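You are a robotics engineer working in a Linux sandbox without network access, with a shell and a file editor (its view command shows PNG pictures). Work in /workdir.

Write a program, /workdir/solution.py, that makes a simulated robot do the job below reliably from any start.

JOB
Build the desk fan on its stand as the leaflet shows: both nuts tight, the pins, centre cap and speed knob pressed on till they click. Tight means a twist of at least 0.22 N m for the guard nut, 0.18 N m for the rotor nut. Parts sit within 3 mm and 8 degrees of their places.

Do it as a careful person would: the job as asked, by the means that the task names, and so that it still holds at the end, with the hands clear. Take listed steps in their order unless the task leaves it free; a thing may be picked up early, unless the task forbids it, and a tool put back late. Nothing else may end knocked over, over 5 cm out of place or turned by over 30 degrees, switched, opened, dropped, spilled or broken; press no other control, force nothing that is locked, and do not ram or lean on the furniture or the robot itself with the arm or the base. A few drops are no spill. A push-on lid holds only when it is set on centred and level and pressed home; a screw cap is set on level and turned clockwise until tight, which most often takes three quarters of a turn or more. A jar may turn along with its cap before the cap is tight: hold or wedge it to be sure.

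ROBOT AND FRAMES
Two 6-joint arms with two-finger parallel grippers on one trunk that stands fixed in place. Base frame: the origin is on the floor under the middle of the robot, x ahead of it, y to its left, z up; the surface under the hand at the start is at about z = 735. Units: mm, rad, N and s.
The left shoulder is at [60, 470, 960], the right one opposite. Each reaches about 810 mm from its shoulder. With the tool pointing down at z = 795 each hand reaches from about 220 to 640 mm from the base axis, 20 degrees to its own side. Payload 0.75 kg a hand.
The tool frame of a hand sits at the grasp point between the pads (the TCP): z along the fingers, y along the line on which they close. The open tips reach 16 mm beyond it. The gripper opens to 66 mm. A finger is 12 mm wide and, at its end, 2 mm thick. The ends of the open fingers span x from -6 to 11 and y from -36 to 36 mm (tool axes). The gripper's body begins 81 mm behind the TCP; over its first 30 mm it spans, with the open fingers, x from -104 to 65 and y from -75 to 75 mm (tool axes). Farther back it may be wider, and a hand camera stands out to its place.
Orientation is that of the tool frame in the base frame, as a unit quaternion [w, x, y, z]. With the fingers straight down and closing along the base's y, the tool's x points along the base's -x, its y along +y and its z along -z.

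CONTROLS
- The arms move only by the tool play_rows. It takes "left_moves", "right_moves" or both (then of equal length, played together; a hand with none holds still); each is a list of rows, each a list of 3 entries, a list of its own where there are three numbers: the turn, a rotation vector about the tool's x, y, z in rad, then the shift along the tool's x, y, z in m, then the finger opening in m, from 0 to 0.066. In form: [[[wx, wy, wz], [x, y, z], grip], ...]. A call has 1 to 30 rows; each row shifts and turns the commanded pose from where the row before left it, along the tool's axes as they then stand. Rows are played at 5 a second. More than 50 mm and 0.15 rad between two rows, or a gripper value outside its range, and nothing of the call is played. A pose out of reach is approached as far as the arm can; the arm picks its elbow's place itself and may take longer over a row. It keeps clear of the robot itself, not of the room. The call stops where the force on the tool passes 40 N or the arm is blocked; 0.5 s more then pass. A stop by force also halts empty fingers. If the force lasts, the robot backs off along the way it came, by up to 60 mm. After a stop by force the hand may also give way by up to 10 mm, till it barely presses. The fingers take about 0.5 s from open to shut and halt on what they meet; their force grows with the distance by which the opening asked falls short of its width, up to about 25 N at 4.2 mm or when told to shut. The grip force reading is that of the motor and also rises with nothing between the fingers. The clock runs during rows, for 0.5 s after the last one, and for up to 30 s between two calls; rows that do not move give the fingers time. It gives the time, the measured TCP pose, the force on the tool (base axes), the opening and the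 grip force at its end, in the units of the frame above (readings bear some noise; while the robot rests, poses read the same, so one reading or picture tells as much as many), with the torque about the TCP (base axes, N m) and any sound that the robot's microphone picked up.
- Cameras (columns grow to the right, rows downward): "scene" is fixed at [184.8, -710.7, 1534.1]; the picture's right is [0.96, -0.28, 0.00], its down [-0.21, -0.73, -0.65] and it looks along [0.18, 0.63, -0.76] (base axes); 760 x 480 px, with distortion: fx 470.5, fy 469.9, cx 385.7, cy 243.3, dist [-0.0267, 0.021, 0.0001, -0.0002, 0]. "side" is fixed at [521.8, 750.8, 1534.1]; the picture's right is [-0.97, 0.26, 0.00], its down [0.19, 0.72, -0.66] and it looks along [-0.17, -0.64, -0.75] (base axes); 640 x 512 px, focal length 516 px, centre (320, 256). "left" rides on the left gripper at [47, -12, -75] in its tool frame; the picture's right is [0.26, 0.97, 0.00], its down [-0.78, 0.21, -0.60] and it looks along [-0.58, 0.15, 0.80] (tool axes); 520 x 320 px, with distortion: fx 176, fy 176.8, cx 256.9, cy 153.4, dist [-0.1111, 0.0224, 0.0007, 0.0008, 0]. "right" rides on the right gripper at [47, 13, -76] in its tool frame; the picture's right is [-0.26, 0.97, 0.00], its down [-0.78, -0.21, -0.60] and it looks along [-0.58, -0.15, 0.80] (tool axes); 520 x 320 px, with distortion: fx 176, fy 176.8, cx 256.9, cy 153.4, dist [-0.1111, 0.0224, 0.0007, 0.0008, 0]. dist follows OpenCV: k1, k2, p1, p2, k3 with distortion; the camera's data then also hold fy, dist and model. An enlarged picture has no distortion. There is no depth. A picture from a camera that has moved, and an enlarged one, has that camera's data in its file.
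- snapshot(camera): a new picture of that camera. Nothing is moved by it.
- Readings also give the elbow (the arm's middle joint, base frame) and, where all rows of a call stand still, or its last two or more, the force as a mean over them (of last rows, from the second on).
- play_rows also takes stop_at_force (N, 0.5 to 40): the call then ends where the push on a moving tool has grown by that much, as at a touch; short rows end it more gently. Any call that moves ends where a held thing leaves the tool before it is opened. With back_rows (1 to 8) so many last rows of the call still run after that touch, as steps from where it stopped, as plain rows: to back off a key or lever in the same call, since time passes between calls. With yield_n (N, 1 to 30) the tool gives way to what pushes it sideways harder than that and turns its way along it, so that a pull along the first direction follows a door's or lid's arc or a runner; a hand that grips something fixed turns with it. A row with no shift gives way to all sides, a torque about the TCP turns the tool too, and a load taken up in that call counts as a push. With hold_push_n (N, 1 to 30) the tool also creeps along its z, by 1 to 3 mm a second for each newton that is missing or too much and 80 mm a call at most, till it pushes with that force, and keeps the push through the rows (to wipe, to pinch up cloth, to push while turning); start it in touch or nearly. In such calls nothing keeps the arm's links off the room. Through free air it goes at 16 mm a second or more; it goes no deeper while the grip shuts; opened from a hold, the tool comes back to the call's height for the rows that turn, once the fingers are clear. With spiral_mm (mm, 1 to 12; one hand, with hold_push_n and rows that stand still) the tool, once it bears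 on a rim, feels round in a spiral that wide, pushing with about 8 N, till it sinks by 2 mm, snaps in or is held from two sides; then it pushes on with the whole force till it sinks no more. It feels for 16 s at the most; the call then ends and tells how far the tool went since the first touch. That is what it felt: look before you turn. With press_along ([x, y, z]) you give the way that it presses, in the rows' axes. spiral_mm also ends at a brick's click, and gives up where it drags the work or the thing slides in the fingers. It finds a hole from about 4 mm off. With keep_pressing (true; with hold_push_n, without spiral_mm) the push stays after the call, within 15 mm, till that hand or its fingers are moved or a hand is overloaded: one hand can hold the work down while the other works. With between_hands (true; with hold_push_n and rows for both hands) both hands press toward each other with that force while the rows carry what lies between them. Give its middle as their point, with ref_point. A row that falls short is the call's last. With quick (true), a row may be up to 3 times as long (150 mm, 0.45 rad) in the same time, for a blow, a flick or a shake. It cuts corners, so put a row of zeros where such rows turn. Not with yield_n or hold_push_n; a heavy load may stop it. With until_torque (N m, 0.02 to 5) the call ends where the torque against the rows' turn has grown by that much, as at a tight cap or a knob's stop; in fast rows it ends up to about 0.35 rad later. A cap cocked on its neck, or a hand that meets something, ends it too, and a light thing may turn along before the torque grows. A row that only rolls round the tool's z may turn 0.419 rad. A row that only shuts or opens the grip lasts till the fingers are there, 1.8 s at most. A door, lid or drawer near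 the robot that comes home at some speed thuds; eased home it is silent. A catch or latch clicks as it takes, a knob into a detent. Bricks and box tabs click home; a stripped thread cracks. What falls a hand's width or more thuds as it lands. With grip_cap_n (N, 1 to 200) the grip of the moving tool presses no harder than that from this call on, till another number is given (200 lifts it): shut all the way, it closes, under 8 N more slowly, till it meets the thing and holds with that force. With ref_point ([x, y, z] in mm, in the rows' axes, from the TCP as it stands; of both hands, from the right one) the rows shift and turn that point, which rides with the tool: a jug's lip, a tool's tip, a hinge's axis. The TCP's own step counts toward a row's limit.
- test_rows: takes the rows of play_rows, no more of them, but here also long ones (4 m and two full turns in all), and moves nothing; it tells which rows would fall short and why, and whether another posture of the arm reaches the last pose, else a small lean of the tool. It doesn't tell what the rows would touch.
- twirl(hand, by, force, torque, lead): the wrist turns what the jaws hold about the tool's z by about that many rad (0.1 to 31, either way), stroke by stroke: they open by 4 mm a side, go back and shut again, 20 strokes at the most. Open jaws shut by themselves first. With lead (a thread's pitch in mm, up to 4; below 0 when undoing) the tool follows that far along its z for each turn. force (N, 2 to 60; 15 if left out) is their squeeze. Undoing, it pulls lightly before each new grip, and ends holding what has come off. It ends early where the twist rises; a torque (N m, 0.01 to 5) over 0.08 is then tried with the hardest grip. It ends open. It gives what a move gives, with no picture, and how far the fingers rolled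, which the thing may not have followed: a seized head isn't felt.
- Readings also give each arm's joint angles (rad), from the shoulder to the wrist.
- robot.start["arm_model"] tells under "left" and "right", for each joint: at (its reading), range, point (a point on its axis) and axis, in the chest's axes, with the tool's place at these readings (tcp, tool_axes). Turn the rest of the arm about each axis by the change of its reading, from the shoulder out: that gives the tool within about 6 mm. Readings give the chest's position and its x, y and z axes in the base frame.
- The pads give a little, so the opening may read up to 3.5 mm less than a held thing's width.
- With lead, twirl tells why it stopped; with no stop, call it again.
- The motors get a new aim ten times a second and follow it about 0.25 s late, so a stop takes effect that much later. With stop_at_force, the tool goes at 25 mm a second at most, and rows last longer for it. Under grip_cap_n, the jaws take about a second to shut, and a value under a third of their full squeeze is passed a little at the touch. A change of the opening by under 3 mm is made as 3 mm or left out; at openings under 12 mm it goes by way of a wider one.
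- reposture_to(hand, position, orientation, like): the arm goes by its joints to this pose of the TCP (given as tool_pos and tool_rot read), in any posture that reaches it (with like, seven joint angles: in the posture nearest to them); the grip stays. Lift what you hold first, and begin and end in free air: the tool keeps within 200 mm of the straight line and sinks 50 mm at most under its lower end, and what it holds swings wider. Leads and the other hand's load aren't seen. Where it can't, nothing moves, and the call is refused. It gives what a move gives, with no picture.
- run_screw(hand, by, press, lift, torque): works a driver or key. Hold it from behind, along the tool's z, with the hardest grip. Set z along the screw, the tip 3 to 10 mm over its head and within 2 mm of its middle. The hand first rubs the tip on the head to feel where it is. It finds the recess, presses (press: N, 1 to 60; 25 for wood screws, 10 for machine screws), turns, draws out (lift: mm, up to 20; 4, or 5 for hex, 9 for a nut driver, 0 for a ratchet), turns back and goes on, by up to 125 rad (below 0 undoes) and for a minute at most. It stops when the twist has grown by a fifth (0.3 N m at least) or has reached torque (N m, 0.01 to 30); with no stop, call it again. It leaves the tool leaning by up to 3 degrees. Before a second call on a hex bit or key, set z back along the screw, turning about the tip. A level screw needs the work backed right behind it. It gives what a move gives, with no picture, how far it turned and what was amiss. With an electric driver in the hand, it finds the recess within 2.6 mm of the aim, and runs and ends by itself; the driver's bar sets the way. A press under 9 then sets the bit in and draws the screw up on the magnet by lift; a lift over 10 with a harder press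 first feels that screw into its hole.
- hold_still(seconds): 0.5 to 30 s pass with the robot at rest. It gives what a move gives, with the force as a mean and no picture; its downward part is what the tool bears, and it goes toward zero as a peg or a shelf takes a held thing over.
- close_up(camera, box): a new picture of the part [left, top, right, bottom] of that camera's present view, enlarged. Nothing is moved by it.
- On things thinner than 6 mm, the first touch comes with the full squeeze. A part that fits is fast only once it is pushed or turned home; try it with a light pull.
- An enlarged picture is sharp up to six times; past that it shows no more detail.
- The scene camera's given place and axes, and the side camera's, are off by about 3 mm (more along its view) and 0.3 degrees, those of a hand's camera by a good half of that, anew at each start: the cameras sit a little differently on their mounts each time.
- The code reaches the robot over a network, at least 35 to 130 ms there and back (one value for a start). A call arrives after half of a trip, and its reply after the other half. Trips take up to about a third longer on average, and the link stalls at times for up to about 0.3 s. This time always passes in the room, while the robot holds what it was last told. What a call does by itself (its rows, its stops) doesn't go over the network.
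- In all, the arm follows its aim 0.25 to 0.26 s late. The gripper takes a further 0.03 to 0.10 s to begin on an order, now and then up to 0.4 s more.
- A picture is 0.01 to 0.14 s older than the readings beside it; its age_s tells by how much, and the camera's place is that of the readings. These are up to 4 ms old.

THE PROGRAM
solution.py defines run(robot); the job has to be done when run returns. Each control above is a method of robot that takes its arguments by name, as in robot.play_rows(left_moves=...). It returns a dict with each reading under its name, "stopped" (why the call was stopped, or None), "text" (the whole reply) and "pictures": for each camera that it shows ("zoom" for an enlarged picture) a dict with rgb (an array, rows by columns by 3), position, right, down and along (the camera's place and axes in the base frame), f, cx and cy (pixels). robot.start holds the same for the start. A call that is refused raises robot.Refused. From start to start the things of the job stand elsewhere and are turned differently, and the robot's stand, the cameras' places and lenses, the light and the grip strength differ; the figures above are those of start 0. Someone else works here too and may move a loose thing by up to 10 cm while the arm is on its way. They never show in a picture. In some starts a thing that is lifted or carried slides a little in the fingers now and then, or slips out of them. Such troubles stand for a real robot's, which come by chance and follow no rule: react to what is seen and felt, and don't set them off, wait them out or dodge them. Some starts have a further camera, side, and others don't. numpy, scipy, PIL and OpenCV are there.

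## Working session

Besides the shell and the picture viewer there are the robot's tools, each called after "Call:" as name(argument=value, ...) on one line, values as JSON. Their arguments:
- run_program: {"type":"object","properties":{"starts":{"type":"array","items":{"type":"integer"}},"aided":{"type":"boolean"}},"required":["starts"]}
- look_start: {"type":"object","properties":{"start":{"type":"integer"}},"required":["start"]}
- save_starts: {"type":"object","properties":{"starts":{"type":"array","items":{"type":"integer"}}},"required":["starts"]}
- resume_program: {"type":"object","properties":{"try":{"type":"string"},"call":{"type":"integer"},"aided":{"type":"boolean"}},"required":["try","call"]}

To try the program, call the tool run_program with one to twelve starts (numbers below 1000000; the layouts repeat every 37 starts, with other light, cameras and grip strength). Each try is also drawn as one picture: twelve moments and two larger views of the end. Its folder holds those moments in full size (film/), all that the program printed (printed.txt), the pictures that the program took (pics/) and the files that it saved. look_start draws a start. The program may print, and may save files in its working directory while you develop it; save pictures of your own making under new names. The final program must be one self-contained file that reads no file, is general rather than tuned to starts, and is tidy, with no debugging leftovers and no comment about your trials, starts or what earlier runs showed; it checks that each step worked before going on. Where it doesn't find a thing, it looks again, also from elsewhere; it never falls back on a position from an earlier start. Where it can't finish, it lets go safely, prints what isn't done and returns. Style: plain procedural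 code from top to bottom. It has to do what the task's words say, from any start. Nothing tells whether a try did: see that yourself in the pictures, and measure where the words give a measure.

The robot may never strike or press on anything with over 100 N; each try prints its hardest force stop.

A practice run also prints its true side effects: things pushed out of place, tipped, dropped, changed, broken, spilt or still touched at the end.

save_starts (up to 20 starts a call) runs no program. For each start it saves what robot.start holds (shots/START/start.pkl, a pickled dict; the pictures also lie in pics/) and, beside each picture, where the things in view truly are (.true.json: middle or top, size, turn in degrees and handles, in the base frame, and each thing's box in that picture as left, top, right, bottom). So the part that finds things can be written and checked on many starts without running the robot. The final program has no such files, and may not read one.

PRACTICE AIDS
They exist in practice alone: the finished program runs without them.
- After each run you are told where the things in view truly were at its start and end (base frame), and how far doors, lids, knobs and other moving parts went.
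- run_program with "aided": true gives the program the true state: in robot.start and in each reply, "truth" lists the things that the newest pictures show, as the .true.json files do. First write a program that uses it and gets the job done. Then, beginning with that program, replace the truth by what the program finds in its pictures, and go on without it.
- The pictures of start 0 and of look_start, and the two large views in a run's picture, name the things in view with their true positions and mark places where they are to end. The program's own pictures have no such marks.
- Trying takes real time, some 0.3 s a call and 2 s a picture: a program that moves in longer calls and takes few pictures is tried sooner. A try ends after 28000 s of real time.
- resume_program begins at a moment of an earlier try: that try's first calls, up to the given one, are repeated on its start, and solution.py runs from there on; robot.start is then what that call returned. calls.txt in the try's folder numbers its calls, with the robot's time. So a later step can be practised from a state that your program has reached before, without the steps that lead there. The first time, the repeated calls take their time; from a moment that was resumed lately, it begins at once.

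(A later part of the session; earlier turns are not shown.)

Call:
run_program(starts=[1,4,10,12,44,8], aided=true)

```text
start 1: the program ran to its end; ended at 414 s after 336 calls; force stops 0; side effects: none; picture: runs/046_start1/film.png
truly, at the start (base frame, mm): fan stand middle [563.0, 5.0, 818.0], turned -94.0 degrees; rear guard middle [598.0, 238.0, 757.0], turned -178.0 degrees; brass spacer middle [421.0, 55.0, 740.0], turned 115.0 degrees; rotor hub middle [344.0, 97.0, 744.0], turned -32.0 degrees; fan blade middle [402.0, -41.0, 748.0], turned -60.0 degrees; fan blade middle [322.0, 224.0, 748.0], turned 57.0 degrees; fan blade middle [301.0, -136.0, 748.0], turned -115.0 degrees; fan blade middle [422.0, -186.0, 748.0], turned -120.0 degrees; hub cover middle [339.0, 381.0, 742.0], turned -36.0 degrees; front guard middle [570.0, -220.0, 768.0], turned 90.0 degrees; guard nut middle [411.0, 188.0, 741.0], turned 56.0 degrees; rotor nut middle [315.0, 519.0, 745.0], turned -102.0 degrees; guard pin middle [511.0, -407.0, 742.0], turned 23.0 degrees; guard pin middle [325.0, -52.0, 742.0], turned -45.0 degrees; guard pin middle [574.0, -95.0, 742.0], turned -106.0 degrees; guard pin middle [356.0, -207.0, 742.0], turned -86.0 degrees
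truly, at the end (base frame, mm): fan stand middle [563.0, 5.0, 818.0], turned -94.0 degrees; rear guard middle [598.0, 238.0, 757.0], turned -178.0 degrees; brass spacer middle [419.0, 305.0, 740.0], turned 113.0 degrees; rotor hub middle [344.0, 97.0, 744.0], turned -32.0 degrees; fan blade middle [400.0, -91.0, 748.0], turned 54.0 degrees; fan blade middle [316.0, 308.0, 748.0], turned 62.0 degrees; fan blade middle [301.0, -136.0, 748.0], turned -115.0 degrees; fan blade middle [422.0, -186.0, 748.0], turned -120.0 degrees; hub cover middle [339.0, 381.0, 742.0], turned -36.0 degrees; front guard middle [570.0, -220.0, 768.0], turned 90.0 degrees; guard nut middle [411.0, 188.0, 741.0], turned 56.0 degrees; rotor nut middle [632.0, 344.0, 745.0], turned 42.0 degrees; guard pin middle [511.0, -407.0, 742.0], turned 23.0 degrees; guard pin middle [325.0, -52.0, 742.0], turned -45.0 degrees; guard pin middle [746.0, -290.0, 742.0], turned -49.0 degrees; guard pin middle [356.0, -207.0, 742.0], turned -86.0 degrees

start 4: the program ran to its end; ended at 1783 s after 1885 calls; force stops 0; side effects: none; picture: runs/046_start4/film.png
truly, at the start (base frame, mm): fan stand middle [500.0, 28.0, 818.0], turned 95.0 degrees; rear guard middle [672.0, 306.0, 757.0], turned -103.0 degrees; brass spacer middle [314.0, -29.0, 740.0], turned -163.0 degrees; rotor hub middle [300.0, 203.0, 744.0], turned -81.0 degrees; fan blade middle [291.0, -184.0, 748.0], turned 80.0 degrees; fan blade middle [386.0, -192.0, 748.0], turned -117.0 degrees; fan blade middle [301.0, -273.0, 748.0], turned 104.0 degrees; fan blade middle [327.0, 49.0, 748.0], turned -128.0 degrees; hub cover middle [394.0, 168.0, 742.0], turned -167.0 degrees; front guard middle [542.0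, -205.0, 768.0], turned -179.0 degrees; guard nut middle [320.0, 130.0, 741.0], turned -90.0 degrees; rotor nut middle [275.0, 423.0, 745.0], turned 71.0 degrees; guard pin middle [469.0, -335.0, 742.0], turned -42.0 degrees; guard pin middle [327.0, -343.0, 742.0], turned -26.0 degrees; guard pin middle [402.0, -260.0, 742.0], turned 114.0 degrees; guard pin middle [346.0, -98.0, 742.0], turned 10.0 degrees
truly, at the end (base frame, mm): fan stand middle [500.0, 28.0, 818.0], turned 95.0 degrees; rear guard middle [672.0, 306.0, 757.0], turned -103.0 degrees; brass spacer middle [528.0, -419.0, 740.0], turned 180.0 degrees; rotor hub middle [300.0, 203.0, 744.0], turned -81.0 degrees; fan blade middle [696.0, -380.0, 749.0], turned -3.0 degrees; fan blade middle [181.0, -58.0, 59.0], turned 4.0 degrees; fan blade middle [301.0, -273.0, 748.0], turned 104.0 degrees; fan blade middle [327.0, 49.0, 748.0], turned -128.0 degrees; hub cover middle [394.0, 168.0, 742.0], turned -167.0 degrees; front guard middle [542.0, -205.0, 768.0], turned -179.0 degrees; guard nut middle [320.0, 130.0, 741.0], turned -90.0 degrees; rotor nut middle [451.0, 262.0, 745.0], turned 121.0 degrees; guard pin middle [469.0, -335.0, 742.0], turned -42.0 degrees; guard pin middle [327.0, -343.0, 742.0], turned -26.0 degrees; guard pin middle [402.0, -260.0, 742.0], turned 114.0 degrees; guard pin middle [316.0, -105.0, 742.0], turned -83.0 degrees

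start 10: the program ran to its end; ended at 527 s after 539 calls; force stops 0; side effects: none; picture: runs/046_start10/film.png
truly, at the start (base frame, mm): fan stand middle [495.0, -69.0, 818.0], turned 2.0 degrees; rear guard middle [541.0, 201.0, 757.0], turned -74.0 degrees; brass spacer middle [326.0, 283.0, 740.0], turned 39.0 degrees; rotor hub middle [345.0, -93.0, 744.0], turned -108.0 degrees; fan blade middle [325.0, -180.0, 748.0], turned -91.0 degrees; fan blade middle [383.0, -201.0, 748.0], turned -90.0 degrees; fan blade middle [288.0, -323.0, 748.0], turned -96.0 degrees; fan blade middle [396.0, -319.0, 748.0], turned -86.0 degrees; hub cover middle [318.0, 104.0, 742.0], turned -84.0 degrees; front guard middle [596.0, -398.0, 768.0], turned 100.0 degrees; guard nut middle [327.0, 7.0, 741.0], turned -45.0 degrees; rotor nut middle [390.0, 200.0, 745.0], turned 72.0 degrees; guard pin middle [323.0, -381.0, 742.0], turned 0.0 degrees; guard pin middle [466.0, -314.0, 742.0], turned -78.0 degrees; guard pin middle [415.0, -386.0, 742.0], turned -109.0 degrees; guard pin middle [256.0, -150.0, 742.0], turned -161.0 degrees
truly, at the end (base frame, mm): fan stand middle [495.0, -69.0, 818.0], turned 2.0 degrees; rear guard middle [541.0, 201.0, 757.0], turned -74.0 degrees; brass spacer middle [321.0, 258.0, 740.0], turned -170.0 degrees; rotor hub middle [345.0, -93.0, 744.0], turned -108.0 degrees; fan blade middle [549.0, -244.0, 748.0], turned 39.0 degrees; fan blade middle [383.0, -201.0, 748.0], turned -90.0 degrees; fan blade middle [288.0, -323.0, 748.0], turned -96.0 degrees; fan blade middle [364.0, -299.0, 748.0], turned -96.0 degrees; hub cover middle [318.0, 104.0, 742.0], turned -84.0 degrees; front guard middle [596.0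, -398.0, 768.0], turned 100.0 degrees; guard nut middle [327.0, 7.0, 741.0], turned -45.0 degrees; rotor nut middle [250.0, 321.0, 748.0], turned -71.0 degrees; guard pin middle [323.0, -381.0, 742.0], turned 0.0 degrees; guard pin middle [466.0, -314.0, 742.0], turned -78.0 degrees; guard pin middle [369.0, -393.0, 742.0], turned 3.0 degrees; guard pin middle [620.0, -190.0, 742.0], turned 159.0 degrees

start 12: the program ran to its end; ended at 1200 s after 1259 calls; force stops 0; side effects: none; picture: runs/046_start12/film.png
truly, at the start (base frame, mm): fan stand middle [526.0, -4.0, 818.0], turned 73.0 degrees; rear guard middle [510.0, 221.0, 757.0], turned -80.0 degrees; brass spacer middle [336.0, 166.0, 740.0], turned -140.0 degrees; rotor hub middle [319.0, 459.0, 744.0], turned -73.0 degrees; fan blade middle [565.0, -391.0, 748.0], turned -7.0 degrees; fan blade middle [290.0, -304.0, 748.0], turned 7.0 degrees; fan blade middle [287.0, 6.0, 748.0], turned 154.0 degrees; fan blade middle [301.0, -77.0, 748.0], turned -166.0 degrees; hub cover middle [253.0, 317.0, 742.0], turned -73.0 degrees; front guard middle [523.0, -216.0, 768.0], turned -87.0 degrees; guard nut middle [327.0, 109.0, 741.0], turned -86.0 degrees; rotor nut middle [235.0, 136.0, 745.0], turned -85.0 degrees; guard pin middle [377.0, -297.0, 742.0], turned -139.0 degrees; guard pin middle [429.0, -414.0, 742.0], turned -45.0 degrees; guard pin middle [367.0, -133.0, 742.0], turned 153.0 degrees; guard pin middle [223.0, -370.0, 742.0], turned 37.0 degrees
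truly, at the end (base frame, mm): fan stand middle [526.0, -4.0, 818.0], turned 73.0 degrees; rear guard middle [510.0, 221.0, 757.0], turned -80.0 degrees; brass spacer middle [333.0, 225.0, 740.0], turned 101.0 degrees; rotor hub middle [319.0, 459.0, 744.0], turned -73.0 degrees; fan blade middle [565.0, -391.0, 748.0], turned -7.0 degrees; fan blade middle [798.0, -321.0, 741.0], turned 30.0 degrees; fan blade middle [350.0, -214.0, 748.0], turned 151.0 degrees; fan blade middle [301.0, -77.0, 748.0], turned -166.0 degrees; hub cover middle [253.0, 317.0, 742.0], turned -73.0 degrees; front guard middle [523.0, -216.0, 768.0], turned -87.0 degrees; guard nut middle [327.0, 109.0, 741.0], turned -86.0 degrees; rotor nut middle [504.0, 456.0, 745.0], turned 143.0 degrees; guard pin middle [724.0, -208.0, 742.0], turned 144.0 degrees; guard pin middle [429.0, -414.0, 742.0], turned -45.0 degrees; guard pin middle [367.0, -133.0, 742.0], turned 153.0 degrees; guard pin middle [223.0, -370.0, 742.0], turned 37.0 degrees

start 44: the program ran to its end; ended at 580 s after 569 calls; force stops 0; side effects: none; picture: runs/046_start44/film.png
truly, at the start (base frame, mm): fan stand middle [574.0, -161.0, 818.0], turned -77.0 degrees; rear guard middle [656.0, 176.0, 757.0], turned 112.0 degrees; brass spacer middle [336.0, -68.0, 740.0], turned 141.0 degrees; rotor hub middle [625.0, -18.0, 744.0], turned 131.0 degrees; fan blade middle [383.0, -149.0, 748.0], turned 56.0 degrees; fan blade middle [456.0, -314.0, 748.0], turned -164.0 degrees; fan blade middle [300.0, -440.0, 748.0], turned 68.0 degrees; fan blade middle [430.0, -425.0, 748.0], turned -85.0 degrees; hub cover middle [342.0, 98.0, 742.0], turned -51.0 degrees; front guard middle [586.0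, -459.0, 768.0], turned 2.0 degrees; guard nut middle [260.0, -6.0, 741.0], turned 62.0 degrees; rotor nut middle [516.0, 18.0, 745.0], turned -13.0 degrees; guard pin middle [355.0, -255.0, 742.0], turned -176.0 degrees; guard pin middle [452.0, -486.0, 742.0], turned 11.0 degrees; guard pin middle [374.0, -468.0, 742.0], turned 39.0 degrees; guard pin middle [348.0, -505.0, 742.0], turned 176.0 degrees
truly, at the end (base frame, mm):

start 8: the program ran to its end; ended at 449 s after 464 calls; force stops 0; side effects: none; picture: runs/046_start8/film.png
truly, at the start (base frame, mm): fan stand middle [601.0, 117.0, 818.0], turned 82.0 degrees; rear guard middle [611.0, 362.0, 757.0], turned -179.0 degrees; brass spacer middle [491.0, 425.0, 740.0], turned -102.0 degrees; rotor hub middle [418.0, 283.0, 744.0], turned -119.0 degrees; fan blade middle [319.0, -33.0, 748.0], turned 82.0 degrees; fan blade middle [609.0, -68.0, 748.0], turned 32.0 degrees; fan blade middle [392.0, -243.0, 748.0], turned -126.0 degrees; fan blade middle [408.0, -90.0, 748.0], turned -160.0 degrees; hub cover middle [364.0, 469.0, 742.0], turned -10.0 degrees; front guard middle [631.0, -227.0, 768.0], turned -87.0 degrees; guard nut middle [434.0, 176.0, 741.0], turned -67.0 degrees; rotor nut middle [338.0, 148.0, 745.0], turned 122.0 degrees; guard pin middle [478.0, -443.0, 742.0], turned -161.0 degrees; guard pin middle [489.0, -246.0, 742.0], turned 147.0 degrees; guard pin middle [323.0, -112.0, 742.0], turned 91.0 degrees; guard pin middle [394.0, -330.0, 742.0], turned 59.0 degrees
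truly, at the end (base frame, mm): fan stand middle [601.0, 117.0, 818.0], turned 82.0 degrees; rear guard middle [611.0, 362.0, 757.0], turned -179.0 degrees; brass spacer middle [456.0, 488.0, 740.0], turned -62.0 degrees; rotor hub middle [418.0, 283.0, 744.0], turned -119.0 degrees; fan blade middle [319.0, -33.0, 748.0], turned 82.0 degrees; fan blade middle [542.0, -94.0, 741.0], turned 78.0 degrees; fan blade middle [409.0, -207.0, 748.0], turned 142.0 degrees; fan blade middle [408.0, -90.0, 748.0], turned -160.0 degrees; hub cover middle [364.0, 469.0, 742.0], turned -10.0 degrees; front guard middle [631.0, -227.0, 768.0], turned -87.0 degrees; guard nut middle [434.0, 176.0, 741.0], turned -67.0 degrees; rotor nut middle [356.0, 140.0, 745.0], turned -113.0 degrees; guard pin middle [478.0, -443.0, 742.0], turned -161.0 degrees; guard pin middle [465.0, -28.0, 742.0], turned 180.0 degrees; guard pin middle [323.0, -112.0, 742.0], turned 91.0 degrees; guard pin middle [394.0, -330.0, 742.0], turned 59.0 degrees
```

```bash
cd /workdir; cat /tmp/dryA.out | tail -40; echo ----; cat /tmp/dryB.out | tail -40; ps aux | grep dry2 | head; ls runs | tail -20; wc -l dev/src/*.py
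```

```text
101 s154 e244  [339. 100.] 180  aside 3 grips 23 61s ok [] []
103 s202 e198  [393. 120.] -105  aside 4 grips 25 65s ok [] []
105 s5 e249  [364. 140.] 165  aside 4 grips 23 61s ok [] []
107 s17 e218  [313. 160.] 165  aside 6 grips 28 68s ok [] []
109 s86 e201  [336. -20.] -165  aside 6 grips 26 115s ok ['pin 4=5.3'] []
111 s11 e199  [394. 120.] 75  aside 2 grips 24 67s ok [] []
113 s15 e293  [408. 120.] -15  aside 5 grips 25 61s ok [] []
115 s47 e248  [343. -40.] 105  aside 5 grips 25 105s ok [] []
117 s51 e197  [392. 120.] 75  aside 2 grips 25 95s ok ['guard nu=5.3'] []
119 s78 e245  [340. -40.] 180  aside 6 grips 26 90s ok [] []
121 s8 e295  [390. 120.] 75  aside 4 grips 26 83s ok [] []
123 s0 e197  [392. -60.] -75  aside 3 grips 24 125s ok ['rotor nu=9.0'] []
125 s115 e250  [385. -80.] 105  aside 3 grips 27 98s ok [] []
127 s117 e246  [341.  20.] 180  aside 6 grips 26 96s ok ['pin 4=7.7'] []
129 s19 e246  [361. 140.] -15  aside 4 grips 26 71s ok [] []
131 s3 e243  [398. 120.] -15  aside 3 grips 26 61s ok [] []
133 s9 e294  [409. 120.] -15  aside 3 grips 25 63s ok [] []
135 s12 e205  [340. -40.] 105  aside 3 grips 23 112s ok ['rotor nu=6.3', 'pin 2=5.2'] []
137 s151 e244  [339. 120.] 60  aside 3 grips 25 75s ok [] []
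139 s165 e200  [355.  40.] 180  aside 2 grips 23 96s ok ['pin 3=5.8', 'pin 4=5.0'] []
141 s4 e245  [340. 120.] 60  aside 3 grips 24 70s ok [] []
143 s6 e247  [362.  40.] 0  aside 4 grips 24 81s ok ['blade 4=6.5', 'pin 3=6.2', 'pin 4=5.2'] []
145 s46 e293  [388. 120.] 165  aside 3 grips 26 76s ok [] []
----
102 s165 e200  [355.  40.] 180  aside 3 grips 26 103s ok ['blade 4=6.1', 'pin 3=6.2', 'pin 4=5.8'] []
104 s4 e245  [360. -40.] -165  aside 4 grips 24 98s ok [] []
106 s6 e247  [342. 160.] 165  aside 4 grips 27 71s ok [] []
108 s46 e293  [408. 120.] -15  aside 2 grips 25 65s ok [] []
110 s91 e213  [388. 120.] -15  aside 4 grips 36 44s FAIL blade 3: no way to bring the blade 3 to its place [] []
112 s13 e245  [400. 120.] 165  aside 5 grips 28 81s ok [] []
114 s16 e195  [390. 140.] 75  aside 2 grips 26 112s ok [] []
116 s49 e200  [315.  80.] 0  aside 3 grips 27 107s ok ['pin 4=5.0'] []
118 s54 e197  [372.  40.] 90  aside 3 grips 22 126s ok ['pin 3=5.4', 'pin 4=6.6'] []
120 s79 e249  [404. 120.] -105  aside 3 grips 26 69s ok [] []
122 s80 e247  [362.  40.] 180  aside 3 grips 23 88s ok ['blade 4=6.6', 'pin 3=5.6', 'pin 4=6.0'] []
124 s1 e252  [347. -40.] 180  aside 6 grips 26 71s ok ['blade 4=5.3'] []
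126 s116 e246  [341. -40.] 180  aside 4 grips 25 80s ok [] []
128 s18 e253  [388. 120.] -15  aside 5 grips 26 65s ok [] []
130 s2 e341  [436. 140.] 165  aside 6 grips 30 69s ok [] []
132 s7 e246  [ 381. -280.] -150  aside 3 grips 24 65s ok [] []
134 s10 e247  [342. 100.] 0  aside 2 grips 24 69s ok [] []
136 s14 e196  [351. -20.] 105  aside 1 grips 23 190s ok ['rotor nu=6.1', 'pin 4=5.9'] []
138 s154 e244  [399. 120.] -105  aside 4 grips 27 73s ok [] []
140 s202 e198  [373. 120.] 75  aside 4 grips 26 107s ok [] []
142 s5 e249  [344. -60.] 180  aside 4 grips 26 78s ok [] []
144 s17 e218  [333. 200.] 165  aside 4 grips 27 74s ok [] []
agent    17664  0.0  0.0   4320  2660 ?        S    03:13   0:00 grep dry2
043_start6
044_start10
045_start11
045_start13
045_start15
045_start16
045_start17
045_start44
045_start46
045_start47
045_start51
045_start8
045_start86
045_start91
046_start1
046_start10
046_start12
046_start4
046_start44
046_start8
    24 dev/src/00_head.py
    96 dev/src/10_geometry.py
   113 dev/src/20_shapes.py
   136 dev/src/25_parts.py
   176 dev/src/30_fitting.py
    96 dev/src/40_kinematics.py
   114 dev/src/45_belief.py
   145 dev/src/50_motion.py
   123 dev/src/55_looking.py
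   139 dev/src/57_survey.py
   342 dev/src/60_planning.py
   145 dev/src/65_finding.py
   154 dev/src/70_handling.py
   171 dev/src/75_site.py
   228 dev/src/80_mounting.py
   102 dev/src/85_nuts.py
   113 dev/src/90_job.py
  2417 total
```

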